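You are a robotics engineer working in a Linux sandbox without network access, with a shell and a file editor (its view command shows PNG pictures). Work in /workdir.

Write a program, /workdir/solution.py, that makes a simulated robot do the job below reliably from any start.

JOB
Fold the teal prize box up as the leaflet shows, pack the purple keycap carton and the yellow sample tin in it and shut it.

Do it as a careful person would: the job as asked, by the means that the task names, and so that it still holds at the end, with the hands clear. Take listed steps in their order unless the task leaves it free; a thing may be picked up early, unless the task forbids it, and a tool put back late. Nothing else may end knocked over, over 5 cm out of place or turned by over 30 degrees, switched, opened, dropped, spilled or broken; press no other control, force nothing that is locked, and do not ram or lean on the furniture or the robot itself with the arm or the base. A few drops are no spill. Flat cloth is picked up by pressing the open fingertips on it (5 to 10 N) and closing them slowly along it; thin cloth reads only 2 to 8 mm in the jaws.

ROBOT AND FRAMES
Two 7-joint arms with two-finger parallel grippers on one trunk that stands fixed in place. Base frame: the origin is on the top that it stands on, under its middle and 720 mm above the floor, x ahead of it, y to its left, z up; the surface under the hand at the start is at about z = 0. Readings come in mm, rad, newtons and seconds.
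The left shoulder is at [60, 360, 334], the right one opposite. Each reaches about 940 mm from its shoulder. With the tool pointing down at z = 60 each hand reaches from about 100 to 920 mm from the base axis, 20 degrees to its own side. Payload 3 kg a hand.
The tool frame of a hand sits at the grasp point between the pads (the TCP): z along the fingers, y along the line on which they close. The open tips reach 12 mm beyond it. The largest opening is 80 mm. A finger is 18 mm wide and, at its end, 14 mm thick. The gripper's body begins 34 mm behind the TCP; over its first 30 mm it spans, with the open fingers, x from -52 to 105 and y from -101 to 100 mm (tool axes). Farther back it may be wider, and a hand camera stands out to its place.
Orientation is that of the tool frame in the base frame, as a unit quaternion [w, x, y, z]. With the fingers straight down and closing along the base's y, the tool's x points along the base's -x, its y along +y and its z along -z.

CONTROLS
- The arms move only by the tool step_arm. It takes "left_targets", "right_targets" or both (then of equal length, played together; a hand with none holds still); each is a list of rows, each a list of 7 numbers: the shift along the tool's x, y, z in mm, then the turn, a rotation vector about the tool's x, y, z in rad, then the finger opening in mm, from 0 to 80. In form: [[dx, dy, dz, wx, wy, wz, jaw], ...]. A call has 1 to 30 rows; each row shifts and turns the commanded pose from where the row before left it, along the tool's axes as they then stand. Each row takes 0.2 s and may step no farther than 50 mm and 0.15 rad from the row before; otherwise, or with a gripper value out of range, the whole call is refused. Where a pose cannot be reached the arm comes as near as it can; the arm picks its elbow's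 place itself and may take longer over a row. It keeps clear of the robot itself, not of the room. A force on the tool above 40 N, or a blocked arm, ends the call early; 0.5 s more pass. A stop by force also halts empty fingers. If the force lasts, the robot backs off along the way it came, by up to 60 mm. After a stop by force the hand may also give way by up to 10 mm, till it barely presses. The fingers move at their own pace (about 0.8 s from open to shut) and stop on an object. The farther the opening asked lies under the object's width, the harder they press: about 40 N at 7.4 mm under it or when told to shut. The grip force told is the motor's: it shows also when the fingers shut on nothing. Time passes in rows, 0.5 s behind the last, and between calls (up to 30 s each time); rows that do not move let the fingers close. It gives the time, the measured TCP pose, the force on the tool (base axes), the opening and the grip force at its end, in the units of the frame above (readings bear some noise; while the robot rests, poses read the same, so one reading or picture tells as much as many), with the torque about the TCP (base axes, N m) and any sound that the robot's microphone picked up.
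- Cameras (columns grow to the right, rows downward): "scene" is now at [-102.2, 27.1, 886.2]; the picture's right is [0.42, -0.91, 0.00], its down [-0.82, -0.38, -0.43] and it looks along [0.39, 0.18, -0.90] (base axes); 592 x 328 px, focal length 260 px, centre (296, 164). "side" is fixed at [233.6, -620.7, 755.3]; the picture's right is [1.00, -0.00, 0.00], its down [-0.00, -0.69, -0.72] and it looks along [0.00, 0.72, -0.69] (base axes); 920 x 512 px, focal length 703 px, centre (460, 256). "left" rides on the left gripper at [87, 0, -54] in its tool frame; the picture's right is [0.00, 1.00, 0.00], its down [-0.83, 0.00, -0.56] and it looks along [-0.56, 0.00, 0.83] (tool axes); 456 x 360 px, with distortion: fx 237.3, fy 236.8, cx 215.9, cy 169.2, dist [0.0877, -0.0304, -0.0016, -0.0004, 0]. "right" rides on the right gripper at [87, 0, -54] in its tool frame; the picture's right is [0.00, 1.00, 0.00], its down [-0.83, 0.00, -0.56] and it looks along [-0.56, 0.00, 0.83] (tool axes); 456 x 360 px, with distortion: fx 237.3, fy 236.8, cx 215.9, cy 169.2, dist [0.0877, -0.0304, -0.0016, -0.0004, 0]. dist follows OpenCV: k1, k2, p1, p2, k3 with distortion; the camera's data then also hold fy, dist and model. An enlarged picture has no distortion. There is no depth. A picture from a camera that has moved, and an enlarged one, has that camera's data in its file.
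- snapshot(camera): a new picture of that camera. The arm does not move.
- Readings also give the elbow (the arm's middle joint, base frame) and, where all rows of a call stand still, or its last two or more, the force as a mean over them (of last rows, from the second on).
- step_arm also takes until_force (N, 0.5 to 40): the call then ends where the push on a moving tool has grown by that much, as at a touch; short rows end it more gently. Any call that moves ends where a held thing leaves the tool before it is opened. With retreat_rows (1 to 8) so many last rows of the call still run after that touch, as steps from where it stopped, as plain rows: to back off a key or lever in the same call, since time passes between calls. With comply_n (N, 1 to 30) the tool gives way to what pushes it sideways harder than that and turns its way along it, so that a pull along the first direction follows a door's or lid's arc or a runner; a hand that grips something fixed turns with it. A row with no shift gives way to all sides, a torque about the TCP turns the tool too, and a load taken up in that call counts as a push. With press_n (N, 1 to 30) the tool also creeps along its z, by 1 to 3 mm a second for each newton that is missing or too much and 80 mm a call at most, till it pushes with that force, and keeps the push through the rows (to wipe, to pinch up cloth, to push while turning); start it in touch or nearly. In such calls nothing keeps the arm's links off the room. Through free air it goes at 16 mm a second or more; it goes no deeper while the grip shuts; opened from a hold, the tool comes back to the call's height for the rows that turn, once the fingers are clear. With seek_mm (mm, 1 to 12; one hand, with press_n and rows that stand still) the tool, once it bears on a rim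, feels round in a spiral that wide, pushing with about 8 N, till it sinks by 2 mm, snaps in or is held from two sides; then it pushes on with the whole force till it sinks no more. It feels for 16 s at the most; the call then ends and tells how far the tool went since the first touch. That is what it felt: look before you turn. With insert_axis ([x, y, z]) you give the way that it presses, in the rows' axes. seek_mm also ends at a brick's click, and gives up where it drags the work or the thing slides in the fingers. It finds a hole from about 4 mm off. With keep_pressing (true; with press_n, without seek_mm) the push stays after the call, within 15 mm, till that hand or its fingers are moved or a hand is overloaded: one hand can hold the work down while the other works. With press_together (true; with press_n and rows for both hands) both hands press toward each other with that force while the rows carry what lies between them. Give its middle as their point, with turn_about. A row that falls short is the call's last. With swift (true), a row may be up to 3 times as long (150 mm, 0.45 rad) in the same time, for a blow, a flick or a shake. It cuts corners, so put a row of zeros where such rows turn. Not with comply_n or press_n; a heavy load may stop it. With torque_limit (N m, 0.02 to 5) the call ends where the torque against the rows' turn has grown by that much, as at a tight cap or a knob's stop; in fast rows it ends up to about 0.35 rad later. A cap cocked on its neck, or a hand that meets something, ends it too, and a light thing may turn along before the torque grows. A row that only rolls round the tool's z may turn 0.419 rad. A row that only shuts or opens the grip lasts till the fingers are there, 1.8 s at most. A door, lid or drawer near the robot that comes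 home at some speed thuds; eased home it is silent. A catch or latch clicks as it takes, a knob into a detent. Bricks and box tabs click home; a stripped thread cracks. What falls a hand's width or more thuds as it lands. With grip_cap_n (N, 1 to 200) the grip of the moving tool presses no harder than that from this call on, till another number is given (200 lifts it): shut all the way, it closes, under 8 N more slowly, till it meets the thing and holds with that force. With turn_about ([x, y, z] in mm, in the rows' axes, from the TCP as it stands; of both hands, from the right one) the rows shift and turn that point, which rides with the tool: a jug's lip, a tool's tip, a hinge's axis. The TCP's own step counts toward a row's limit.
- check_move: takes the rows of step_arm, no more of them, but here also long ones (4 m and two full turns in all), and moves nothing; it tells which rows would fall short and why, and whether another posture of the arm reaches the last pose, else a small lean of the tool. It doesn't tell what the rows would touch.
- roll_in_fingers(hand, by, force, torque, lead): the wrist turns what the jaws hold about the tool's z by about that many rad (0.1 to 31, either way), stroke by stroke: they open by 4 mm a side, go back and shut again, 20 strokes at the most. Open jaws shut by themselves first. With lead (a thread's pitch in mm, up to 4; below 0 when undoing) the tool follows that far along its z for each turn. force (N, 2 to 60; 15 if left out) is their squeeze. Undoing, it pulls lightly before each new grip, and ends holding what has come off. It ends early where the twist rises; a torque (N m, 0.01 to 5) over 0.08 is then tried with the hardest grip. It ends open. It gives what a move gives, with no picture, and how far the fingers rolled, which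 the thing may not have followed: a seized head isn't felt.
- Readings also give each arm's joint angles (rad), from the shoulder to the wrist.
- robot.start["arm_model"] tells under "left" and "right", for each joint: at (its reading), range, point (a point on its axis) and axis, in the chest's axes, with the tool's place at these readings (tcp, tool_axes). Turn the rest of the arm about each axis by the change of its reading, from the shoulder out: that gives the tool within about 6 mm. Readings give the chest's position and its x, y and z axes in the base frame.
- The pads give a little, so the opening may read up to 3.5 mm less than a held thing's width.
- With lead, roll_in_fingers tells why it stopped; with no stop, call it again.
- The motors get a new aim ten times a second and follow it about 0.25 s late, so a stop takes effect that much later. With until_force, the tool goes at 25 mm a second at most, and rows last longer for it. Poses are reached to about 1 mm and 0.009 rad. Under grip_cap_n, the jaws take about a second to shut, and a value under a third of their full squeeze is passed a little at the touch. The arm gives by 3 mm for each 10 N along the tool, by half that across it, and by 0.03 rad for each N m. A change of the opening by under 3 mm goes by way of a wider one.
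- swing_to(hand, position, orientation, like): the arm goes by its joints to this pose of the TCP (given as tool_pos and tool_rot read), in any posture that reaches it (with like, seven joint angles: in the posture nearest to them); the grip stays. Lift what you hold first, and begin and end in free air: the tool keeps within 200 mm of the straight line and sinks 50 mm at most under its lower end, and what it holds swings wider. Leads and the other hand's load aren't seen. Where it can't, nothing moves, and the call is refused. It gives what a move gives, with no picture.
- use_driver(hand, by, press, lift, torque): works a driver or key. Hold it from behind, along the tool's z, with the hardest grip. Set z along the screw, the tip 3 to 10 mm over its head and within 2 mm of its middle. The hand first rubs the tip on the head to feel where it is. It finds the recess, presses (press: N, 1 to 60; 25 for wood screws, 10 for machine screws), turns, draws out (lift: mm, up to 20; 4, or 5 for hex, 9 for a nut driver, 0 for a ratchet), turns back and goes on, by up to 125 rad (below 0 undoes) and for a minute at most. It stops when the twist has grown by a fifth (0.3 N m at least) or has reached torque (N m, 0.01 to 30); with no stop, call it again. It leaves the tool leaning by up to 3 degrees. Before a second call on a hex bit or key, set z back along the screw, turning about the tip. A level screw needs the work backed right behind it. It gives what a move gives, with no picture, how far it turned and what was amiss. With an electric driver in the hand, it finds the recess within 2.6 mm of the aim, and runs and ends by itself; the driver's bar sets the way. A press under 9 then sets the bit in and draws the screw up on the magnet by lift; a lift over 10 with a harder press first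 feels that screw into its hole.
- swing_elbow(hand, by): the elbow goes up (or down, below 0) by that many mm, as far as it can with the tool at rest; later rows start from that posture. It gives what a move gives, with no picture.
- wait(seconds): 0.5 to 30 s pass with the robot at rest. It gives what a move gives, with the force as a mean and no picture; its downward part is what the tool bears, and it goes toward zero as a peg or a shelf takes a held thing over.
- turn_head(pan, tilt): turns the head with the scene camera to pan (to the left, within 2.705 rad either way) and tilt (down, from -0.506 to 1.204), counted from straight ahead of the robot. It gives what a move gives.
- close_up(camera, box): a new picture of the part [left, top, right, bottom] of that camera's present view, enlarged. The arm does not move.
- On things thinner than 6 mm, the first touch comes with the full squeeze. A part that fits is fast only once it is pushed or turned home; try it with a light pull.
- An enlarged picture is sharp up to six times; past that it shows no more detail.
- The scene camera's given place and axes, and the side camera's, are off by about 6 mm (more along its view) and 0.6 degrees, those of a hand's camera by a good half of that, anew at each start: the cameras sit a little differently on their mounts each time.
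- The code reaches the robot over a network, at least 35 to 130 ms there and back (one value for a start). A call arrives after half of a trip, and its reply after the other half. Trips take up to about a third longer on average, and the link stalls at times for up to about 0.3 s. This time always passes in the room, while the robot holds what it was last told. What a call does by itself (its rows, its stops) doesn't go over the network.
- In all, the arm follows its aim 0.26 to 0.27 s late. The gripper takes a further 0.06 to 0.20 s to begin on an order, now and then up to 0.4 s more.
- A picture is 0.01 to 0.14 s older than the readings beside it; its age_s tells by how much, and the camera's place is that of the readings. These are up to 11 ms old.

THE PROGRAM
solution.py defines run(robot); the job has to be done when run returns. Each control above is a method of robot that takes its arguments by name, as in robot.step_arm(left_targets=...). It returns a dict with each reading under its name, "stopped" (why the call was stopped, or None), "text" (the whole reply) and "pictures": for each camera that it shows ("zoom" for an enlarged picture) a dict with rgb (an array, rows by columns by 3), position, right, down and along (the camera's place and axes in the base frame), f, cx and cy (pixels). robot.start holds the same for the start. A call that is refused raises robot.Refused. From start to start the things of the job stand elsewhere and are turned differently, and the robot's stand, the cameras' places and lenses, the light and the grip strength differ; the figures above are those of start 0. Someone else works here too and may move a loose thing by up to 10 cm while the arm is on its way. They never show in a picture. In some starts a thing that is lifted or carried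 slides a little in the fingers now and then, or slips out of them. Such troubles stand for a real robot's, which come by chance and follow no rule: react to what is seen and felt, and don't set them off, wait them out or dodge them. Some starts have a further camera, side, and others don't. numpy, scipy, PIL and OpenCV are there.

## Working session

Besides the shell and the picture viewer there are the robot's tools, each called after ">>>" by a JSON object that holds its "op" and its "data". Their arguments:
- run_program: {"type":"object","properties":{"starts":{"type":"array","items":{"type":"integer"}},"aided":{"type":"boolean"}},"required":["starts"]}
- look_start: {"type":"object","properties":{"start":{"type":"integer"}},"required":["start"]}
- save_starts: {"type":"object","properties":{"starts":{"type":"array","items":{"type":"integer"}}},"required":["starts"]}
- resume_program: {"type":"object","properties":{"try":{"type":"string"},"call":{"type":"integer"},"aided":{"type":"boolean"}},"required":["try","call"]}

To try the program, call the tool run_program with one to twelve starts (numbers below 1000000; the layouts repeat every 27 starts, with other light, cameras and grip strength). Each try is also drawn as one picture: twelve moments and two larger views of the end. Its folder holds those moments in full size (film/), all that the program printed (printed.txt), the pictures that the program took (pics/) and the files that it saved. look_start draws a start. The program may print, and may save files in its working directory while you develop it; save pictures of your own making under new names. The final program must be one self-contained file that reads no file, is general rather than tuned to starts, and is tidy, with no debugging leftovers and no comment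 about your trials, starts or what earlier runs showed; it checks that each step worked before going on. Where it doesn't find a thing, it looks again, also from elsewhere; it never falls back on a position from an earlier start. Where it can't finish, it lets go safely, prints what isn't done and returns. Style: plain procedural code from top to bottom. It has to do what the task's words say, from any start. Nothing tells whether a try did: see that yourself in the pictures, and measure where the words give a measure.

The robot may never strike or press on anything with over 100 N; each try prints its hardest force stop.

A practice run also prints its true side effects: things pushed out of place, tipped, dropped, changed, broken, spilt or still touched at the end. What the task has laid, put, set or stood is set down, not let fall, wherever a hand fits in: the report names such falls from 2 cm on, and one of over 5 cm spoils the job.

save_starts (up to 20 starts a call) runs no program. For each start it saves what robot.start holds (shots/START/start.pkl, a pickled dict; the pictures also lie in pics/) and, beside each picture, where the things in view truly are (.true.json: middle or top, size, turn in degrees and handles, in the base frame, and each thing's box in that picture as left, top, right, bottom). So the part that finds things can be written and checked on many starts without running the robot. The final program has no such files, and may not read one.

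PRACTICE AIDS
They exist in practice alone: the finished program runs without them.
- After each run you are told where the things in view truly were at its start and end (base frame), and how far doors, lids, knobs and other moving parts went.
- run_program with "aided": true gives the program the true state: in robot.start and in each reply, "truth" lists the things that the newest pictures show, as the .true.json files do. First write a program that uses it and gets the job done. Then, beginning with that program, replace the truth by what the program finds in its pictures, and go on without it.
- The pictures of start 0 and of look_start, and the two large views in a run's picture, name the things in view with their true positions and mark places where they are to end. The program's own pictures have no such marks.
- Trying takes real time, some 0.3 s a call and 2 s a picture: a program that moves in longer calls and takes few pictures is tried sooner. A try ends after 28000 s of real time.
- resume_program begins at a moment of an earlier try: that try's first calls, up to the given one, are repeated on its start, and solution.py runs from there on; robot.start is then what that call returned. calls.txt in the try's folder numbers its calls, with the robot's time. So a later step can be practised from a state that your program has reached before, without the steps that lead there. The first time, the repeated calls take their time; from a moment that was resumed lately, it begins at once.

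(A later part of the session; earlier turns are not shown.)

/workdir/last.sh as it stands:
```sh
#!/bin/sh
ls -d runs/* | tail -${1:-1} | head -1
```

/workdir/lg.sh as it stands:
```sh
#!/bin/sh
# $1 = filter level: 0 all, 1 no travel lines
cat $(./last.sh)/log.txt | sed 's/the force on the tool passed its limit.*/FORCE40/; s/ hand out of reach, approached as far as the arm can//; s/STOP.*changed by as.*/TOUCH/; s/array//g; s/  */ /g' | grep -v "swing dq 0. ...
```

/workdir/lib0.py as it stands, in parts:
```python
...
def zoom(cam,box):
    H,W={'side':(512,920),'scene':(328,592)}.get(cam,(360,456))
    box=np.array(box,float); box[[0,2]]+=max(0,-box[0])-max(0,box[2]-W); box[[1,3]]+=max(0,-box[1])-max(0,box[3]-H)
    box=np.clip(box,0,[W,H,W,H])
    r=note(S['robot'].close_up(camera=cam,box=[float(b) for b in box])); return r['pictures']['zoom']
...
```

```bash
cd /workdir && cat src/f_do.py src/dbg.py src/truth_room.py src/x_common.py src/x_exp.py
```

```text
# ---------------------------------------------------------------- working on the box

def at(point):
    return placed(state['pose'], point)


def toward(direction):
    return pose_axes(state['pose']) @ direction


def touch(hand, shift, force=2.):
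    """Move slowly until something is felt; returns where the tool then is."""
    if not move(hand, [aim(hand)[0] + shift], step=0.8, until_force=force):
        raise Trouble('the %s hand felt nothing where it should have' % hand)
    return tool_pose(hand)[0]


def take_places(plan):
    """Bring the hands over their work, and hold the card down with the holding one."""
    goals = {role['hand']: role['q'][0] for role in sorted(plan.values(), key=lambda role: -np.abs(role['q'][0] - HOME)[:2].sum())}
    travel({hand: HOME for hand in HANDS if hand not in goals} | goals)
    for name, role in plan.items():
        move(role['hand'], [on_box(*role['keys'][0])], role.get('jaw', HOLD_JAW if name == 'holder' else 0))
    if 'holder' not in plan:
        return
    holder = plan['holder']
    hand, (p, R) = holder['hand'], on_box(*holder['keys'][1])
    if holder.get('pinch'):
        pinch(hand, p, R)
    else:
        if holder['arc']:
            move(hand, list(at(np.array(holder['arc']))) + [p + 8 * UP] * 2 + [p + 4 * UP])
            ang('rocked')  #D
        else:
            lower(hand, p + 4 * UP, R)
        touch(hand, -11 * UP, 4)
    stay(hand, 6, press_n=holder.get('press', 26), insert_axis=(-R[2]).tolist(), keep_pressing=True)


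def pinch(hand, p, R):
    """Take a standing panel firmly between the fingers."""
    move(hand, [(p - depth * R[:, 2], R) for depth in (36, 24)])
    settle(hand)
    move(hand, [p - depth * R[:, 2] for depth in (10, 3, 0, 0)])
    move(hand, [p] * 5, 0)
    ang('pinched')  #D
    if not 1.2 < reading(hand, 'opening') < 13:
        raise Trouble('the %s hand did not get hold of the card' % hand)


def leave_places(plan):
    for name in ('worker', 'holder')[:len(plan)]:
        role = plan[name]
        hand = role['hand']
        if role.get('pinch'):
            move(hand, [aim(hand)[0]] * 2, 30)
        if role.get('arc'):
            move(hand, list(at(np.array(role['arc'][::-1]))))
        rise(hand, role['keys'][0][0][2])


def feel_edge(hand, p, R, out):
    """From p beside the card, find the table and then the card's edge. Returns the tool's place at the edge, just over the table."""
    lower(hand, p + 3 * UP, R)
    table = touch(hand, -10 * UP)[2]
    p = np.append(aim(hand)[0][:2], table + 1.2)
    move(hand, [p, p - out, p - out])
    p[2] += np.clip(table + 1.2 - tool_pose(hand)[0][2], -1, 1)
    move(hand, [p - 1.5 * out])
    felt = touch(hand, -13 * out)
    return aim(hand)[0] + UP * np.clip(table + 0.8 - felt[2], -1, 0.5)


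def fold_flat(plan):
    """Lever a flat panel up by its edge, get the fingers behind it, and push it over as far as planned."""
    role = plan['worker']
    hand, part, peak = role['hand'], role['part'], role['peak']
    out, reach = toward(part['out']), part['reach']
    p, R = on_box(*role['keys'][1])
    edge = feel_edge(hand, p, R, out)
    error = out * ((edge - p) @ out + 6)
    log('    edge error', error @ out)  #D

    def pin(angle, squeeze):
        ray, back = (toward(turned(part['axis'], angle) @ d) for d in (part['out'], -UP))
        return edge + (reach - squeeze) * ray + 1.5 * (back + UP) - reach * out

    lifted = min(peak, 50)
    move(hand, [pin(0, squeeze) for squeeze in (2, 4, SQUEEZE, SQUEEZE)])
    move(hand, [pin(angle, SQUEEZE + angle / 50) for angle in (1, 2.5, 5, 8, 11, 15)])
    ang('15')  #D
    move(hand, [pin(angle, SQUEEZE + angle / 50) for angle in np.linspace(19, lifted, 9)])
    ang('lifted')  #D
    rest = 0.65 * (lifted - 16)
    move(hand, [pin(angle, (angle - lifted) * 0.2) for angle in np.linspace(lifted, rest, 5)] + [pin(rest, -6) + 3 * out])
    ang('rest')  #D
    if peak == lifted:
        return
    leaning = role['keys'][3][1]

    def behind(angle, lap, gap=0.):
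        p, R = on_box(against(part, angle, leaning, lap), leaning)
        return p + error + gap * out, R

    move(hand, [behind(rest, 8, 7), behind(rest, 8, 2)], step=8)
    move(hand, [behind(angle, np.interp(angle, [rest, 60], [8, 15]), -1) for angle in np.arange(rest, 70, 4)])
    ang('70')  #D
    move(hand, [behind(angle, np.interp(angle, [125, 170], [15, 6])) for angle in (*np.arange(74, peak - 3, 6), peak)])
    note(state['robot'].wait(seconds=5))
    ang('peak')  #D
    move(hand, [behind(angle, np.interp(angle, [125, 170], [15, 6])) for angle in np.linspace(peak, 0.65 * (peak - 16) - 12, 7)] + [behind(0.65 * (peak - 16) - 12, 15, 8)])
    move(hand, [(aim(hand)[0] + 40 * UP, R)])
    ang('done')  #D


SQUEEZE = 6.


def best_grip(way):
    """The hand, grip and posture that take the box farthest along a row of poses."""
    options = grips(state['bends'])
    best = (-99., None)
    for hand in HANDS:
        found = ways(hand, options, way[:1], 80).get(0)
        if found is None:
            continue
        other = chain(OTHER[hand], HOME)[2]
        p, R = (np.array([options[i]['keys'][1][k] for i in found['choice']]) for k in (0, 1))
        spots = np.array([options[i]['spot'] for i in found['choice']])
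        q, room = found['q'][:, 1], np.minimum(found['room'], ROOMY)
        for count, pose in enumerate(way[1:], 2):
            q = follow(hand, q, placed(pose, p), pose_axes(pose) @ R)
            free, balls = freedom(hand, q)
            room = np.min([room, free, ball_gap(balls, other), lookup(state['table'], placed(pose, spots)) - 20], 0)
            lifted = freedom(hand, follow(hand, q, placed(pose, p) + 70 * UP, pose_axes(pose) @ R))[0]
            score = 40 * count / len(way) + 10 * (count == len(way)) + np.minimum(room, lifted) - found['cost'] / 2
            score[np.minimum(room, lifted) < 3] = -99
            i = score.argmax()
            if score[i] > best[0]:
                best = score[i], dict(options[found['choice'][i]], hand=hand, q=found['q'][i], way=way[:count])
    if best[1] is None:
        raise Trouble('no hand can take hold of the box to slide it')
    return best[1]


def slide(way):
    """Slide the box some way along a row of poses, by a standing panel or, while it is flat, by pressing on it."""
    flat = 'jaw' in grips(state['bends'])[0]
    role = best_grip(way[:6] if flat else way)
    hand, way, (p, R) = role['hand'], role['way'], role['keys'][1]
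    log('SLIDE', hand, role.get('name', role['spot']), len(way), way[-1] * [1, 1, 57.3])  #D
    travel({OTHER[hand]: HOME, hand: role['q'][0]})
    move(hand, [on_box(*role['keys'][0])], role.get('jaw', 40))
    if flat:
        lower(hand, *on_box(p + 4 * UP, R))
        touch(hand, -11 * UP)
        press = {'press_n': 15, 'insert_axis': (-R[2]).tolist()}
        stay(hand, 3, **press)
        p = p + UP * (aim(hand)[0][2] - p[2])
        state['pose'] = way[-1].copy()
        for pose in way[1:]:
            move(hand, [(np.append(placed(pose, p)[:2], aim(hand)[0][2]), pose_axes(pose) @ R)], step=4, turn=0.03, **press)
    else:
        pinch(hand, *on_box(p, R))
        poses = [(placed(pose, p + 2 * UP), pose_axes(pose) @ R) for pose in way]
        move(hand, poses + [poses[-1][0] - 2 * UP] * 2, step=25, turn=0.1)
        state['pose'] = way[-1].copy()
        move(hand, [aim(hand)[0]] * 3, 30)
    rise(hand)
    ang('let go')  #D


def fold_ear(plan):
    """Take an ear loosely between the fingers and swing it round its crease, far enough for it to stay."""
    role = plan['worker']
    hand = role['hand']

    def arc(start, end):
        return [on_box(*on_ear(role['name'], angle, role['facing'])) for angle in np.linspace(start, end, int(abs(end - start) / 7) + 2)]

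    p, R = arc(0, 0)[0]
    lower(hand, p, R)
    stay(hand, 3)
    move(hand, [p] * 4, 5.5)
    ang('forked')  #D
    move(hand, arc(0, 148))
    note(state['robot'].wait(seconds=5))
    ang('peak')  #D
    move(hand, arc(148, 86))
    move(hand, [aim(hand)[0]] * 2 + [on_box(*on_ear(role['name'], 86, role['facing'], 91))] * 3, 0, step=4)
    ang('nudged')  #D
    move(hand, [aim(hand)[0]] * 2, 22)
    ang('done')  #D


def fold_front(plan):
    """Roll the front wall, its top and the inner wall over the ears, then pinch them together so that the tabs catch."""
    role = plan['worker']
    hand, out = role['hand'], toward(-V)
    p, R = on_box(*role['keys'][1])
    edge = feel_edge(hand, p, R, out)
    error = out * ((edge - p) @ out + 6)
    log('    edge error', error @ out)  #D

    def pin(angle, squeeze):
        return edge + toward(on_inner_wall(0, angle, 48.7 - squeeze) - on_inner_wall(0, 0, 48.7))

    move(hand, [pin(0, squeeze) for squeeze in (2, 4, SQUEEZE, SQUEEZE)])
    move(hand, [pin(angle, SQUEEZE + angle / 50) for angle in (1, 2.5, 5, 8, 11, 15)])
    ang('15')  #D
    move(hand, [pin(angle, SQUEEZE + angle / 50) for angle in np.linspace(19, 45, 7)])
    move(hand, [pin(angle, SQUEEZE + angle / 50) for angle in np.linspace(49, 70, 6)])
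    ang('lifted')  #D
    move(hand, [pin(angle, (angle - 70) * 0.15) for angle in np.linspace(70, 24, 6)] + [pin(24, -6) + 30 * out])
    ang('rest')  #D
    jaw = 58.
    error = error + toward(role['shift'] * U)

    def pusher(corner):
        return at(corner + TIP * UP - (PAD[1] + jaw / 2) * V) + error

    def behind(front, inner):
        return pusher(on_inner_wall(front, inner, 48.7) - 15 * UP if inner < 90 else on_inner_wall(front, inner, np.interp(inner, [120, 165], [33.7, 52])))

    move(hand, [behind(0, 24) + 10 * out] * 4 + [behind(0, 24) + 3 * out], jaw)
    fronts, inners = (0, 8, 20, 38, 64, 88, 90, 90), (24, 40, 60, 90, 108, 132, 156, 180)
    for low, high in ((24, 90), (90, 132), (132, 156), (156, 180)):
        move(hand, [behind(np.interp(inner, inners, fronts), inner) for inner in np.arange(low, high + 1, 3)[1:]])
        ang(high)  #D
    for low, high in ((0, 20), (20, 40), (40, 55)):
        move(hand, [pusher(np.array([0, -55 + 37 * np.cos(a), 57 - 37 * np.sin(a)])) for a in np.radians(np.arange(low, high + 1, 4))])
        ang(180 + high)  #D
    move(hand, [pusher(np.array([0, -35., 12]))], step=3)
    ang('down')  #D

    def astride(jaw, roll=0.):
        tilted = turned(toward(U), roll) @ R
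        return at(np.array([0, -77.5 + jaw / 2, 12])) + error - TIP * tilted[:, 2], tilted

    move(hand, [astride(44)] * 3, 44)
    move(hand, [astride(26)] * 3, 26)
    ang(26)  #D
    move(hand, [astride(18)] * 6, 0)
    ang(0)  #D
    for roll, jaw in ((4, 14), (8, 10), (0, 10), (-3, 10)):
        move(hand, [astride(jaw, roll)] * 3, turn=0.03)
        ang(roll)  #D
    move(hand, [astride(10)] * 4, 11)
    stay(hand, 10, press_n=25)
    ang('pressed')  #D
    move(hand, [aim(hand)[0]] * 3, 30)
    ang('done')  #D


def fold_back(plan):
    """Tip the tray onto its back and set it down again, which leaves the back wall and the lid raised."""
    role = plan['worker']
    hand, (p, R) = role['hand'], role['keys'][1]
    pinch(hand, *on_box(p, R))
    for low, high in ((0, 44), (44, 89), (89, 40), (40, 0)):
        move(hand, [on_box(*tipped(p, R, angle)) for angle in np.linspace(low, high, 10)])
        ang(high)  #D
    move(hand, [aim(hand)[0]] * 2, 30)
    ang('done')  #D


def shut_lid(plan):
    """Push the lid over from behind, back the box up, steer the flap in from the front, and press the lid home."""
    rear, front = plan['worker']['hand'], plan['holder']['hand']
    backing, R = plan['worker']['keys'][-1]
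    holding, S = plan['holder']['keys'][1]
    raised, flap, across = state['bends']['back wall'], state['bends']['lid flap'], holding[0] * U

    def behind(total, gap=0.):
        back = np.interp(total, [raised, 85, 115, 134, 150], [raised, 77, 89, 89, 86])
        return at(on_lid(back, total - back, R, 18) + gap * V)

    def thumb(lid, flap):
        return at(on_flap(lid, flap, S) + across)

    move(rear, [behind(raised, 25) + 30 * UP, behind(raised - 4, 14), behind(raised, 6)], step=20)
    move(rear, [behind(total) for total in np.linspace(raised, 135, 29)])
    ang(135)  #D
    move(front, [at(holding + [0, -14, 9]), at(holding + [0, -55, 12]), at(holding + [0, -55, 65])])
    settle(front)
    ang('off')  #D
    move(rear, [behind(total) for total in np.linspace(135, 150, 8)])
    ang(150)  #D
    move(front, [thumb(60, flap) - depth * toward(S[:, 2]) for depth in (22, 12, 6, 3, 0)] + [thumb(61, flap + 4), thumb(62, flap + 8)])
    ang('taken')  #D
    move(rear, [behind(150, 25) + 8 * UP, at(backing + [0, 25, 50]), at(backing + 16 * V), at(backing + 5 * V), at(backing)])
    ang('backed')  #D
    for k in range(3):
        move(front, [thumb(lid, angle) for lid, angle in np.linspace((62, flap + 8), (68, 108), 16)[5 * k + 1:5 * k + 6]])
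        ang('bent')  #D
    move(front, [thumb(lid, angle) for lid, angle in np.linspace((68, 108), (73, 106), 6)])
    ang('entering')  #D
    move(front, [thumb(77, 101)], step=1.5, until_force=12)
    ang('in')  #D
    move(front, [aim(front)[0] + toward(np.array(shift, float)) for shift in ((0, -6, 1), (0, -20, 5), (0, -20, 45))])
    ang('let go')  #D
    top = at(tip_at(across + [0, -42, 57], S))
    move(front, [top + 40 * UP, top + 32 * UP])
    move(front, [top + 12 * UP], step=3)
    ang('half')  #D
    touch(front, -22 * UP, 16)
    ang('down')  #D
    stay(front, 15, press_n=15, insert_axis=(-S[2]).tolist())
    ang('pressed')  #D
    move(front, [aim(front)[0] + 15 * UP, aim(front)[0] + 50 * UP])
    ang('up')  #D
    move(rear, [aim(rear)[0] + toward(V) * shift for shift in (3, 8, 25)])
    ang('clear')  #D


# ---- debugging layer
import time
np.set_printoptions(precision=1, suppress=True, linewidth=200)
LOG = open('log.txt', 'w')
FULL = open('full.txt', 'w')
TRUE = {}
def log(*a): print(*a, file=LOG, flush=True)
_note = note
def note(reply):
    print(reply['text'], '\n', file=FULL, flush=True)
    for t in reply.get('truth') or []: TRUE[t['name'].replace('teal prize box', '').strip()] = t
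    return _note(reply) if 'left_tool_pos' in reply else reply
def true_bends():
    return {n: t['now'] for n, t in TRUE.items() if 'now' in t}
def true_pose():
    b = TRUE['']; return np.array([b['centre'][0], b['centre'][1], np.radians(b['yaw'])])
def angles():
    if '' not in TRUE: return ''
    return ' '.join(f"{''.join(w[0] for w in n.split()).upper()}={a:.0f}" for n, a in sorted(true_bends().items()) if abs(a) > 0.4) + ' @' + str([TRUE[''].get(k) for k in ('centre', 'yaw', 'tilt')]).replace('.0', '')
def trace_move(hand, p, reply):
    B = pose_axes(state.get('pose', np.zeros(3))).T; m = tool_pose(hand)[0]; c = state.get('pose', np.zeros(3)) * [1, 1, 0]
    extra = [l[:130] for l in reply['text'].split('\n') if l and not l.startswith(('left_', 'right_', 'chest', 'head', 't:', 'stopped', 'stops so', 'left joints', 'right joints')) and 'changed by as' not in l]
    stop = 'STOP ' + str(reply['stopped'])[11:70] if reply['stopped'] else ''
    log(f"  t{reply['t']:.0f} {hand[0]}", B @ (m - c), 'e', B @ (m - p), 'F', B @ reading(hand, 'contact_force'), 'j', reply[hand + '_opening'], stop, extra or '')
def trace_swing(hand, q, reply):
    d = np.abs(joints(hand) - q).max()
    log(f"  t{reply['t']:.0f} {hand[0]} swing dq {d:.2f} e", tool_pose(hand)[0] - aim(hand)[0], reply['stopped'] or '')
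def ang(text=''): log('    >', text, angles(), state['reply'].get('sound') or '')
def proj(p, X):
    d = np.array(X, float) - p['position']; z = d @ p['along']
    return p['cx'] + p['f'] * (d @ p['right']) / z, p['cy'] + p['f'] * (d @ p['down']) / z
def peek(cam, point, w=60):
    if cam not in state.setdefault('cams', {}): state['cams'][cam] = note(state['robot'].snapshot(camera=cam))['pictures'][cam]
    u, v = proj(state['cams'][cam], placed(state['pose'], np.array(point, float)))
    H, W = {'side': (512, 920), 'scene': (328, 592)}[cam]
    u = np.clip(u, w, W - w); v = np.clip(v, w * .556, H - w * .556)
    note(state['robot'].close_up(camera=cam, box=[float(b) for b in (u - w, v - w * .555, u + w, v + w * .555)]))


def true_room(things, family):
    heights = np.zeros(SHAPE[:2]); x, y = CELLS[..., 0], CELLS[..., 1]
    def local(c, yaw):
        a = np.radians(yaw); return (x - c[0]) * np.cos(a) + (y - c[1]) * np.sin(a), -(x - c[0]) * np.sin(a) + (y - c[1]) * np.cos(a)
    def rect(c, yaw, size, h):
        u, v = local(c, yaw); np.maximum(heights, h * ((abs(u) < size[0] / 2 + 3) & (abs(v) < size[1] / 2 + 3)), out=heights)
    def blob(c, r, h):
        np.maximum(heights, h * np.sqrt(np.clip(1 - (np.hypot(x - c[0], y - c[1]) / r) ** 4, 0, 1)), out=heights)
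    def leaflet(c, yaw):
        u, v = local(c, yaw); np.maximum(heights, np.clip((v + 102) * 2.7, 0, 270) * ((abs(u) < 215) & (v < 100)), out=heights)
    if 'purple keycap carton' in things and not state.get('packing'): rect((np.array(things['purple keycap carton']['centre']) + things['yellow sample tin']['centre']) / 2, things['yellow sample tin']['yaw'], (160, 160), 8)
    if family == 'B':
        blob(things['orange t-shirt']['centre'] if 'orange t-shirt' in things else (361, -240), 120, 95)
        leaflet((-10, -228), 135); table = (x + y < 721) & (x - y < 1150)
    else:
        leaflet(things['leaflet']['centre'], things['leaflet']['yaw'])
        e, d = (0, 0) if family == 'A' else (50, 350)
        blob((308 + e, 318 + d), 122, 95); blob((556 + e, -639 + d), 125, 95); rect((314 + e, -626 + d), 0, (244, 220), 22)
        table = (x > -110 + e) & (x < 700 + e) & (y < 650 + d) & (y > -900)
    return heights, table
FAMILY = {s: 'A' for s in (4, 5, 7, 8, 9, 10, 12, 13, 14, 15, 16, 24, 25)} | {s: 'C' for s in (1, 18, 22, 23, 26)} | {s: 'B' for s in (0, 2, 3, 6, 11, 17, 19, 20, 21)}


def begin(robot, start):
    import json
    state['robot'] = robot
    note(robot.start)
    state['aim'] = {hand: tool_pose(hand) for hand in HANDS}
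    state['jaw'] = {hand: float(np.clip(round(reading(hand, 'opening').item()), 0, 80)) for hand in HANDS}
    things = {}
    for c in ['scene', 'side', 'left', 'right']:
        for t in json.load(open(f'/workdir/shots/{start}/pics/000_{c}.true.json'))['things']: things[t['name']] = t
    map_room(*true_room(things, FAMILY[start])); state['things'] = things; state['start'] = start
    state['bends'] = true_bends()
    state['pose'] = np.array([*things['teal prize box']['centre'][:2], np.radians(things['teal prize box']['yaw'])])
    if '' in TRUE: state['pose'] = true_pose()


def see(cam='scene'):
    state.setdefault('cams', {})[cam] = note(state['robot'].snapshot(camera=cam))['pictures'][cam]
    state['pose'] = true_pose(); state['bends'].update(true_bends())
    if cam == 'scene' and 'side' in state['cams']: see('side')
    else: ang('SEE')


def find_place(steps, limit=500):
    effort, before, room = pose_graph(state['bends'])
    free = np.nonzero((room > 10) & np.isfinite(effort))[0]
    free = np.random.default_rng(0).permutation(free)[:limit]
    total = np.full(len(free), 99.)
    for step in steps:
        s = np.array([r[0] for r in assignments(step, POSES.reshape(-1, 3)[free])])
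        total = np.minimum(total, s); free, total = free[total > 0], total[total > 0]
    k = np.argmax(total - effort[free] / 150); log('PLACE', POSES.reshape(-1, 3)[free[k]] * [1, 1, 57.3], total[k], effort[free[k]], len(free))
    return free[k]


def bring(goal):
    for _ in range(8):
        if pose_distance(POSES.reshape(-1, 3)[goal], state['pose']) < 14: return
        slide(way_to(goal, pose_graph(state['bends'])[1])); park(); see()


def do(step, act):
    for attempt in range(3):
        score, plan = assignments(step, state['pose'][None])[0]
        if score < 9 or attempt:
            bring(find_place([step])); score, plan = assignments(step, state['pose'][None])[0]
        log('PLAN', act.__name__, round(score), {r: (plan[r]['hand'], plan[r]['spot'], plan[r]['keys'][1][1][:, 0], plan[r]['keys'][1][1][:, 2]) for r in plan})
        try: take_places(plan)
        except Trouble as why:
            log('TROUBLE', why)
            for hand in HANDS:
                if aim(hand)[0][2] < 100: rise(hand)
            continue
        act(plan); leave_places(plan); state['pose'] = true_pose(); state['bends'].update(true_bends())
        return


def pack(name, u):
    t = state['things'][name]; prize = np.array([*t['centre'][:2], np.radians(t['yaw'])])
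    state['packing'] = True; map_room(*true_room(state['things'], FAMILY[state['start']]))
    score, plan = assignments(pick_step(24), prize[None])[0]
    pick = plan['worker']; hand = pick['hand']
    log('PICK', name, score, hand, pick['hold'])
    step = put_step(hand, u, pick['hold'])
    state['packing'] = False; map_room(*true_room(state['things'], FAMILY[state['start']]))
    score, plan = assignments(step, state['pose'][None])[0]
    if score < 9:
        bring(find_place([step])); score, plan = assignments(step, state['pose'][None])[0]
    put = plan['worker']
    travel({OTHER[hand]: HOME, hand: pick['q'][0]})
    above, down = [(placed(prize, p), pose_axes(prize) @ R) for p, R in pick['keys']]
    move(hand, [above], 70); note(state['robot'].snapshot(camera=hand))
    lower(hand, *down)
    move(hand, [down[0]], 0)
    move(hand, [down[0] + 10 * UP, above[0]])
    travel({hand: put['q'][0]})
    note(state['robot'].snapshot(camera=hand))
    p, R = on_box(*put['keys'][1])
    lower(hand, p + 12 * UP, R)
    touch(hand, -20 * UP, 3)
    log('   down', TRUE.get(name))
    move(hand, [aim(hand)[0]] * 2, reading(hand, 'opening') + 6)
    rise(hand, 130)
    note(state['robot'].snapshot(camera=hand)); log('   put', TRUE.get(name))


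def run(robot):
    begin(robot, 23)
    state['bends'] = {n: 90 for n in PANELS if any(w in n for w in ('side', 'ear', 'front wall', 'top', 'inner'))} | {'back wall': 22, 'right lid wing': 92, 'left lid wing': 93}
    see(); see('side')
    b = state['bends']
    do(flat_step('lid flap', 108, b), fold_flat)
    park(); see()
    bring(find_place([lid_step(b)])); see()
    do(lid_step(b), shut_lid)
    park(); see()
    note(robot.wait(seconds=30)); see()
    peek('side', [0, 0, 30], 110); peek('scene', [0, 0, 30], 55)
```

```bash
cd /workdir && ls runs | tail -20 && ls pics tmp | head -100 && cat runs/046_start23/calls.txt | awk 'NR>555' | grep -n -i -E "snapshot|close_up|wait" | head -40
```

```text
033_start23
034_start23
035_start23
036_start23
037_start23
038_start23
039_start23
040_start23
041_start23
042_start23
043_start23
044_start23
045_start23
046_start23
047_start23
048_start23
049_start23
050_start23
051_start23
052_start23
pics:

tmp:
a.png
maps.png
scenes0.png
scenes1.png
scenes2.png
t1.py
t2.py
t3.py
t4.py
t5.py
t6.py
t7.py
x_ears.py
1:556 1142.7 s wait
10:565 1155.3 s snapshot
11:566 1155.4 s snapshot
23:578 1182.2 s snapshot
24:579 1182.3 s snapshot
47:602 1232.3 s wait
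58:613 1251.5 s snapshot
59:614 1251.6 s snapshot
```

```bash
cd /workdir && ./lg.sh 0 200 | sed -E 's/(FW|IW|WT|LBE|LFE|RBE|RFE)=[-0-9]+ //g' | tail -70
```

```text
 edge error 3.6417106991621573
 t1214 l [ 1.3 328. 13.3] e [ 1.3 5.7 -0.1] F [ 0.6 13.3 -0.7] j 0.0 
 t1216 l [ 1.4 327. 23. ] e [ 1.4 6. -0. ] F [-1. 11.4 -1.3] j 0.0 
 > 15 BW=23 LS=90 LF=12 RLW=92 RS=89 @[[181, -38, 31], -40, 23] 
 t1218 l [ 1.5 315.5 44.5] e [1.5 6. 2.8] F [-2. 15.7 10.8] j 0.0 
 > lifted BW=23 LS=90 LF=44 RLW=92 RS=89 @[[181, -38, 31], -40, 23] 
 t1220 l [ 1.6 333.6 32.1] e [ 1.6 -0.6 0. ] F [ 0.4 1.4 -0.7] j 0.0 
 > rest BW=23 LS=90 LF=18 RLW=92 RS=89 @[[181, -38, 31], -40, 23] 
 t1221 l [ 1. 328.5 17.3] e [ 1. -0.1 -0.1] F [-0.4 0.5 -0.6] j 0.0 
 t1224 l [ 1.8 302.8 35.3] e [1.8 1.4 0.4] F [-0.1 4.1 1.7] j 0.0 
 > 70 BW=23 LS=90 LF=64 RLW=92 RS=89 @[[181, -38, 31], -40, 23] 
 t1226 l [ 2.4 281.7 37.6] e [2.4 0.5 0.2] F [-0.8 3.4 1.5] j 0.0 
 > peak BW=23 LS=90 LF=104 RLW=92 RS=89 @[[181, -38, 31], -40, 23] 
 t1234 l [ 0.8 321.3 26.8] e [ 0.8 -0.4 -0.2] F [ 0.1 -0.8 0.8] j 0.0 
 t1236 l [ 1.7 321.5 67.3] e [ 1.7 -0.1 0.3] F [ 0.4 -0. 0.6] j 0.0 
 > done BW=23 LS=90 LF=59 RLW=92 RS=89 @[[181, -38, 31], -40, 23] 
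 t1237 l [ 2.3 322.8 141.4] e [2.3 1.2 0.7] F [ 0. 0.9 -0.1] j 0.0 
 t1239 r [ -0.3 130.6 44.3] e [ -0.3 0.1 -10.3] F [-0.3 -0.3 0.2] j 75.9 
 t1241 r [ -1. 131.9 130.7] e [ -1. 1.4 -10. ] F [ 1.1 0.8 -1.1] j 75.9 
 t1241 r [ 1.3 130.2 139.9] e [ 1.3 -0.2 -0.8] F [ 0.7 0.2 -0.1] j 75.9 
 > SEE BW=23 LS=90 L=-1 LF=59 RLW=92 RS=89 @[[176, -43, 2], -40, 0] 
PLACE [360. 100. -10.] 19.083333333333332 292.32485823474326 109
SLIDE left right side 10 [360. 100. -10.]
 t1256 l swing dq 0.11 e [-0.4 0. -0.3] 
 t1259 l [ 89. 0.2 104.8] e [-0.5 0.2 -0.2] F [-0.4 0.5 -0.2] j 40.1 
 t1260 l [89. 0.2 69.5] e [-0.5 0.2 0. ] F [ 0.1 -0.4 0.6] j 40.1 
 t1262 l [88.7 0.2 44.8] e [-0.8 0.2 -0.7] F [-0.4 0.3 -0.3] j 40.1 
 t1264 l [88.7 0.3 44.8] e [-0.8 0.3 -0.7] F [ 0. 0.1 -0.6] j 2.8 
 > pinched BW=23 LS=90 L=-1 LF=59 RLW=92 RS=89 @[[175, -42, 2], -40, 0] 
 t1268 l [127.1 272.6 45.7] e [0.6 0. 0.2] F [ 0.5 -0.1 -0.3] j 2.8 
 t1269 l [90. -0.2 45.6] e [ 0.5 -0.2 0.1] F [ 0.4 0.2 -0.6] j 29.8 
 t1270 l [ 90. 0.9 103.5] e [ 0.5 0.9 -1.5] F [-0.2 -0.2 -0.5] j 29.8 
 > let go BW=23 LS=90 L=-1 LF=59 RLW=92 RS=89 @[[360, 100, 2], -10, 0] 
 t1274 l swing dq 0.28 e [-0.2 0.3 -0.3] 
 > SEE BW=23 LS=90 L=-1 LF=59 RLW=92 RS=89 @[[360, 100, 2], -10, 0] 
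 > SEE BW=23 LS=90 L=-1 LF=59 RLW=92 RS=89 @[[360, 100, 2], -10, 0] 
PLAN shut_lid 19 {'holder': ('right', ([0., 0., 0.]), ([ 0. , -0.8, -0.6]), ([ 0. , 0.6, -0.8])), 'worker': ('left', ([0., 0., 0.]), ([ 0. , 0.8, -0.6]), ([ 0. , -0.6, -0.8]))}
 t1286 r [ 0. -79.5 114.7] e [ 0. 0.6 -0.2] F [0.2 0. 1. ] j 55.6 
 t1287 l [ -0.4 286.9 153.9] e [-0.4 0.3 0.1] F [0.4 0.3 0.4] j 0.0 
 t1288 r [ 0.3 -79.9 93.7] e [ 0.3 0.3 -0.2] F [-0.2 -0.5 0.3] j 55.6 
 t1289 r [ 0.3 -80. 73.8] e [ 0.3 0.2 -0.1] F [-0.8 0.7 0. ] j 55.6 
 t1292 r [ 0.1 -80. 68.7] e [0.1 0.1 0. ] F [0.2 0. 0.6] j 55.6 TOUCH
 t1294 r [ 0.2 -80.4 68. ] e [ 0.2 -0.3 0. ] F [-1.3 -2.3 14.1] j 55.5 
 t1296 l [ 1.3 266.8 67.6] e [ 1.3 -0.8 0.8] F [-0.1 0.3 0.6] j 0.0 
 t1302 l [ 0.6 4. 147.5] e [ 0.6 -0.3 -1.7] F [-0. 0.6 0.3] j 0.0 
 > 135 BW=90 LS=89 L=44 LF=58 RLW=92 RS=89 @[[360, 100, 2], -10, 0] 
 t1304 r [ 0.5 -135.9 131.2] e [ 0.5 -0.7 -3.7] F [ 0.4 0.2 -0.5] j 55.6 
 > off BW=90 LS=89 L=44 LF=58 RLW=92 RS=89 @[[360, 98, 2], -10, 0] 
 t1306 l [ 0.6 -12.6 125.2] e [0.6 0. 0.5] F [-0.7 -0.5 0.5] j 0.0 
 > 150 BW=90 LS=89 L=57 LF=58 RLW=92 RS=89 @[[359, 95, 2], -10, 0] 
 t1308 r [ 0.1 -81.5 112.8] e [ 0.1 0.4 -1. ] F [ 0.4 -0.1 0.6] j 55.6 
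 > taken BW=90 LS=89 L=60 LF=72 RLW=92 RS=89 @[[360, 103, 2], -10, 0] 
 t1310 l [-1.3 92. 44.7] e [-1.3 -0.6 1.4] F [-0.2 1.7 -0.1] j 0.0 
 > backed BW=90 LS=89 L=57 LF=81 RLW=92 RS=89 @[[359, 100, 1], -10, 0] 
 t1312 r [ -0.8 -80.7 104. ] e [-0.8 -0.5 -1. ] F [-0.2 -1.5 0.1] j 55.6 
 > bent BW=90 LS=89 L=59 LF=90 RLW=92 RS=89 @[[358, 99, 2], -10, 0] 
 t1313 r [ -0.7 -77.2 97.6] e [-0.7 -0.1 0.2] F [-1. -1.7 1. ] j 55.6 
 > bent BW=90 LS=89 L=62 LF=98 RLW=92 RS=89 @[[358, 99, 2], -10, 0] 
 t1315 r [ -0.7 -73.2 91. ] e [-0.7 0.1 -0.2] F [ 0.5 -2.1 1. ] j 55.6 
 > bent BW=89 LS=89 L=64 LF=107 RLW=92 RS=89 @[[358, 99, 2], -10, 0] 
 t1317 r [ 0.1 -75.8 79.2] e [ 0.1 0.5 -0.1] F [ 0.4 -2.2 1.1] j 55.6 
 > entering BW=89 LS=89 L=68 LF=106 RLW=92 RS=89 @[[359, 99, 2], -10, 0] 
 t1319 r [ -0.7 -78.2 69.1] e [-0.7 1.1 -0.6] F [ 0.2 -0.8 -0.3] j 55.6 
 > in BW=54 LS=89 L=36 LF=62 RLW=92 RS=89 @[[353, 66, 2], -10, 0] 
 t1320 r [ -2.3 -100.1 114.3] e [-2.3 -0.8 -0.4] F [-0.2 0.3 -0.6] j 55.6 
 > let go BW=54 LS=89 L=36 LF=62 RLW=92 RS=89 @[[353, 65, 2], -10, 0] 
 t1321 r [ -0.4 -49.2 102.5] e [-0.4 -0. -1.4] F [0.5 0.5 0.7] j 55.6 
 t1323 r [ -0.5 -49.2 83.2] e [-0.5 -0.1 -0.7] F [-0.4 0.2 0.4] j 55.6 
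 > half BW=53 LS=89 L=36 LF=62 RLW=92 RS=89 @[[352, 64, 2], -10, 0] 
 t1330 r [ -0.8 -50.3 60.9] e [-0.8 -1.1 -1. ] F [0.3 0.2 0.5] j 55.6 
```

```bash
cd /workdir && ls runs/052_start23 runs/052_start23/film runs/052_start23/pics | head -60; ls runs/047_start23 runs/051_start23/pics; ls shots/23/pics; grep -rl -i leaflet shots/23/pics | head
```

```text
runs/052_start23:
calls.txt
film
film.png
full.txt
log.txt
pics
printed.txt
solution.py

runs/052_start23/film:
00_1064s.png
01_1121s.png
02_1121s.png
03_1180s.png
04_1185s.png
05_1248s.png
06_1248s.png
07_1251s.png
08_1276s.png
09_1277s.png
10_1277s.png
11_1330s.png

runs/052_start23/pics:
648_side.json
648_side.png
649_scene.json
649_scene.png
650_side.json
650_side.png
685_scene.json
685_scene.png
686_side.json
686_side.png
700_scene.json
700_scene.png
701_side.json
701_side.png
702_scene.json
702_scene.png
703_side.json
703_side.png
runs/047_start23:
calls.txt
film
film.png
full.txt
log.txt
pics
printed.txt
solution.py

runs/051_start23/pics:
755_side.json
755_side.png
756_scene.json
756_scene.png
757_side.json
757_side.png
790_scene.json
790_scene.png
791_side.json
791_side.png
793_scene.json
793_scene.png
794_side.json
794_side.png
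795_zoom.json
795_zoom.png
796_zoom.json
796_zoom.png
000_left.json
000_left.png
000_left.true.json
000_right.json
000_right.png
000_right.true.json
000_scene.json
000_scene.png
000_scene.true.json
000_side.json
000_side.png
000_side.true.json
shots/23/pics/000_side.true.json
shots/23/pics/000_scene.true.json
shots/23/pics/000_right.true.json
shots/23/pics/000_left.true.json
```

View /workdir/runs/052_start23/film.png

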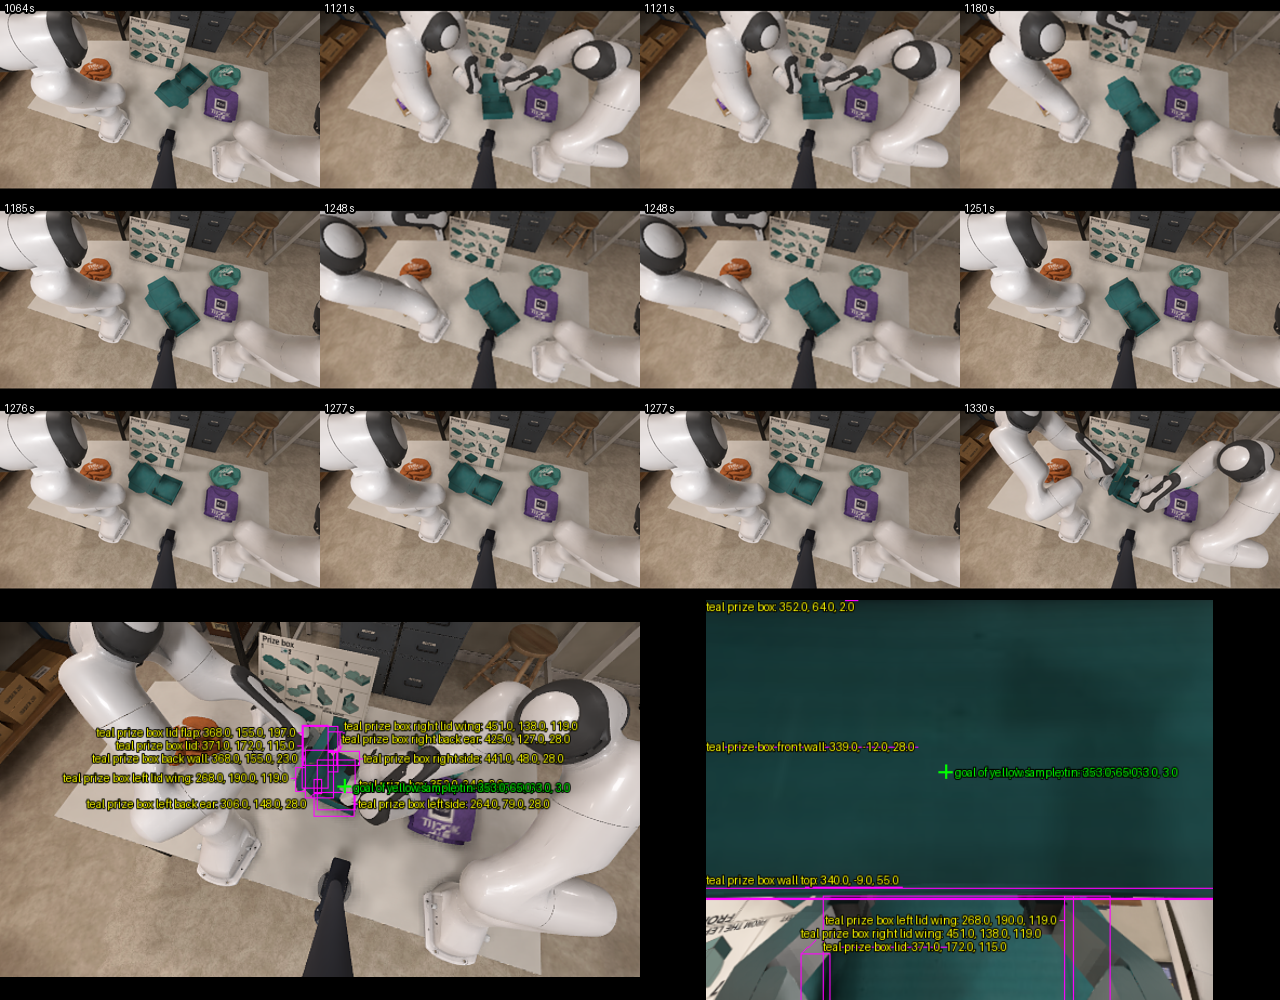

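```bash
cd /workdir && ls runs/00[1-5]*/pics | head -80; sed -n '555,640p' runs/046_start23/calls.txt | tr '\n' ';' | cut -c1-2500; echo; grep -n ">" runs/046_start23/log.txt | sed -E 's/(FW|IW|WT|LBE|LFE|RBE|RFE)=[-0-9]+ //g' | tail -40
```

```text
runs/003_start22/pics:
000_left.json
000_left.png
000_right.json
000_right.png
000_scene.json
000_scene.png
000_side.json
000_side.png

runs/004_start22/pics:
000_left.json
000_left.png
000_right.json
000_right.png
000_scene.json
000_scene.png
000_side.json
000_side.png
003_scene.json
003_scene.png
004_zoom.json
004_zoom.png

runs/005_start22/pics:
000_left.json
000_left.png
000_right.json
000_right.png
000_scene.json
000_scene.png
000_side.json
000_side.png
003_scene.json
003_scene.png
004_zoom.json
004_zoom.png
005_zoom.json
005_zoom.png
006_zoom.json
006_zoom.png
007_zoom.json
007_zoom.png
008_zoom.json
008_zoom.png
009_zoom.json
009_zoom.png
010_zoom.json
010_zoom.png
555 1137.1 s step_arm;556 1142.7 s wait;557 1144.9 s step_arm;558 1146.1 s step_arm;559 1147.1 s step_arm;560 1148.9 s step_arm;561 1149.9 s step_arm;562 1150.7 s step_arm;563 1152.6 s swing_to;564 1155.3 s swing_to;565 1155.3 s snapshot;566 1155.4 s snapshot;567 1164.3 s swing_to;568 1166.4 s swing_to;569 1167.6 s step_arm;570 1168.6 s step_arm;571 1170.0 s step_arm;572 1172.2 s step_arm;573 1174.6 s step_arm;574 1176.2 s step_arm;575 1177.2 s step_arm;576 1179.7 s swing_to;577 1182.1 s swing_to;578 1182.2 s snapshot;579 1182.3 s snapshot;580 1185.6 s swing_to;581 1188.2 s swing_to;582 1191.1 s swing_to;583 1193.2 s swing_to;584 1194.0 s step_arm;585 1195.7 s step_arm;586 1198.5 s step_arm;587 1200.6 s step_arm;588 1202.4 s step_arm;589 1203.8 s step_arm;590 1205.0 s step_arm;591 1206.7 s step_arm;592 1207.9 s step_arm;593 1208.7 s step_arm;594 1210.5 s step_arm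;595 1211.9 s step_arm;596 1213.7 s step_arm;597 1216.1 s step_arm;598 1217.9 s step_arm;599 1219.3 s step_arm;600 1222.4 s step_arm;601 1226.8 s step_arm;602 1232.3 s wait;603 1234.5 s step_arm;604 1235.8 s step_arm;605 1236.9 s step_arm;606 1238.8 s step_arm;607 1240.8 s step_arm;608 1241.7 s step_arm;609 1243.9 s swing_to;610 1246.1 s swing_to;611 1248.8 s swing_to;612 1251.4 s swing_to;613 1251.5 s snapshot;614 1251.6 s snapshot;615 1256.7 s swing_to;616 1259.1 s swing_to;617 1260.5 s swing_to;618 1261.8 s step_arm;619 1262.8 s step_arm;620 1264.2 s step_arm;621 1266.2 s step_arm;

1:    > SEE  @[[501, -41, 2], 60, 0] 
2:    > SEE  @[[501, -41, 2], 60, 0] 
11:    > pinched BW=22 LS=90 L=-1 RS=89 @[[501, -40, 2], 60, 0] 
16:    > let go BW=22 LS=90 L=-1 RLW=92 RS=89 @[[220, 0, 2], -70, 0] 
19:    > SEE BW=22 LS=90 L=-1 RLW=92 RS=89 @[[220, 0, 2], -70, 0] 
26:    > rocked BW=22 LS=90 L=-1 RLW=92 RS=89 @[[225, 2, 28], -70, 20] 
38:    > 15 BW=22 LLW=11 LS=90 RLW=92 RS=89 @[[227, 2, 30], -70, 22] 
40:    > lifted BW=22 LLW=43 LS=90 RLW=92 RS=89 @[[227, 2, 30], -70, 22] 
42:    > rest BW=22 LLW=17 LS=90 RLW=92 RS=89 @[[227, 2, 30], -70, 22] 
45:    > 70 BW=22 LLW=64 LS=90 RLW=92 RS=89 @[[227, 2, 30], -70, 22] 
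47:    > peak BW=22 LLW=159 LS=90 RLW=92 RS=89 @[[227, 2, 30], -70, 22] 
50:    > done BW=22 LLW=93 LS=90 RLW=92 RS=89 @[[227, 2, 30], -70, 22] 
57:    > SEE BW=22 LLW=93 LS=90 L=-1 RLW=92 RS=89 @[[221, 0, 2], -70, 0] 
66:    > pinched BW=22 LLW=93 LS=90 L=-1 RLW=92 RS=89 @[[221, 0, 2], -70, 0] 
70:    > let go BW=22 LLW=93 LS=90 L=-1 RLW=92 RS=89 @[[179, -39, 2], -40, 0] 
73:    > SEE BW=22 LLW=93 LS=90 L=-1 RLW=92 RS=89 @[[179, -39, 2], -40, 0] 
82:    > rocked BW=22 LLW=93 LS=90 L=-1 RLW=92 RS=89 @[[182, -36, 26], -40, 18] 
94:    > 15 BW=22 LLW=93 LS=90 LF=12 RLW=92 RS=89 @[[183, -34, 31], -40, 22] 
96:    > lifted BW=22 LLW=93 LS=90 LF=43 RLW=92 RS=89 @[[183, -34, 31], -40, 22] 
98:    > rest BW=22 LLW=93 LS=90 LF=17 RLW=92 RS=89 @[[183, -34, 31], -40, 22] 
101:    > 70 BW=22 LLW=93 LS=90 LF=65 RLW=92 RS=89 @[[183, -34, 31], -40, 22] 
103:    > peak BW=22 LLW=93 LS=90 LF=165 RLW=92 RS=89 @[[183, -33, 31], -40, 22] 
106:    > done BW=22 LLW=93 LS=90 LF=97 RLW=92 RS=89 @[[184, -33, 31], -40, 22] 
115:    > SEE BW=22 LLW=93 LS=90 L=-1 LF=97 RLW=92 RS=89 @[[179, -39, 2], -40, 0] 
125:    > pinched BW=23 LLW=93 LS=90 L=-1 LF=97 RLW=92 RS=89 @[[179, -39, 2], -40, 0] 
```

```bash
cd /workdir && python3 -c "
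from PIL import Image
import glob
fs=sorted(glob.glob('runs/005_start22/pics/*zoom.png'))
ims=[Image.open(f) for f in fs]
print([(f,i.size) for f,i in zip(fs,ims)])
W=ims[0].size[0];H=ims[0].size[1]
M=Image.new('RGB',(W*3,H*3))
for k,i in enumerate(ims): M.paste(i.resize((W,H)),((k%3)*W,(k//3)*H))
M.save('tmp/a.png')
"
```

```text
[('runs/005_start22/pics/004_zoom.png', (592, 328)), ('runs/005_start22/pics/005_zoom.png', (592, 328)), ('runs/005_start22/pics/006_zoom.png', (592, 328)), ('runs/005_start22/pics/007_zoom.png', (592, 328)), ('runs/005_start22/pics/008_zoom.png', (592, 328)), ('runs/005_start22/pics/009_zoom.png', (592, 328)), ('runs/005_start22/pics/010_zoom.png', (592, 328))]
```

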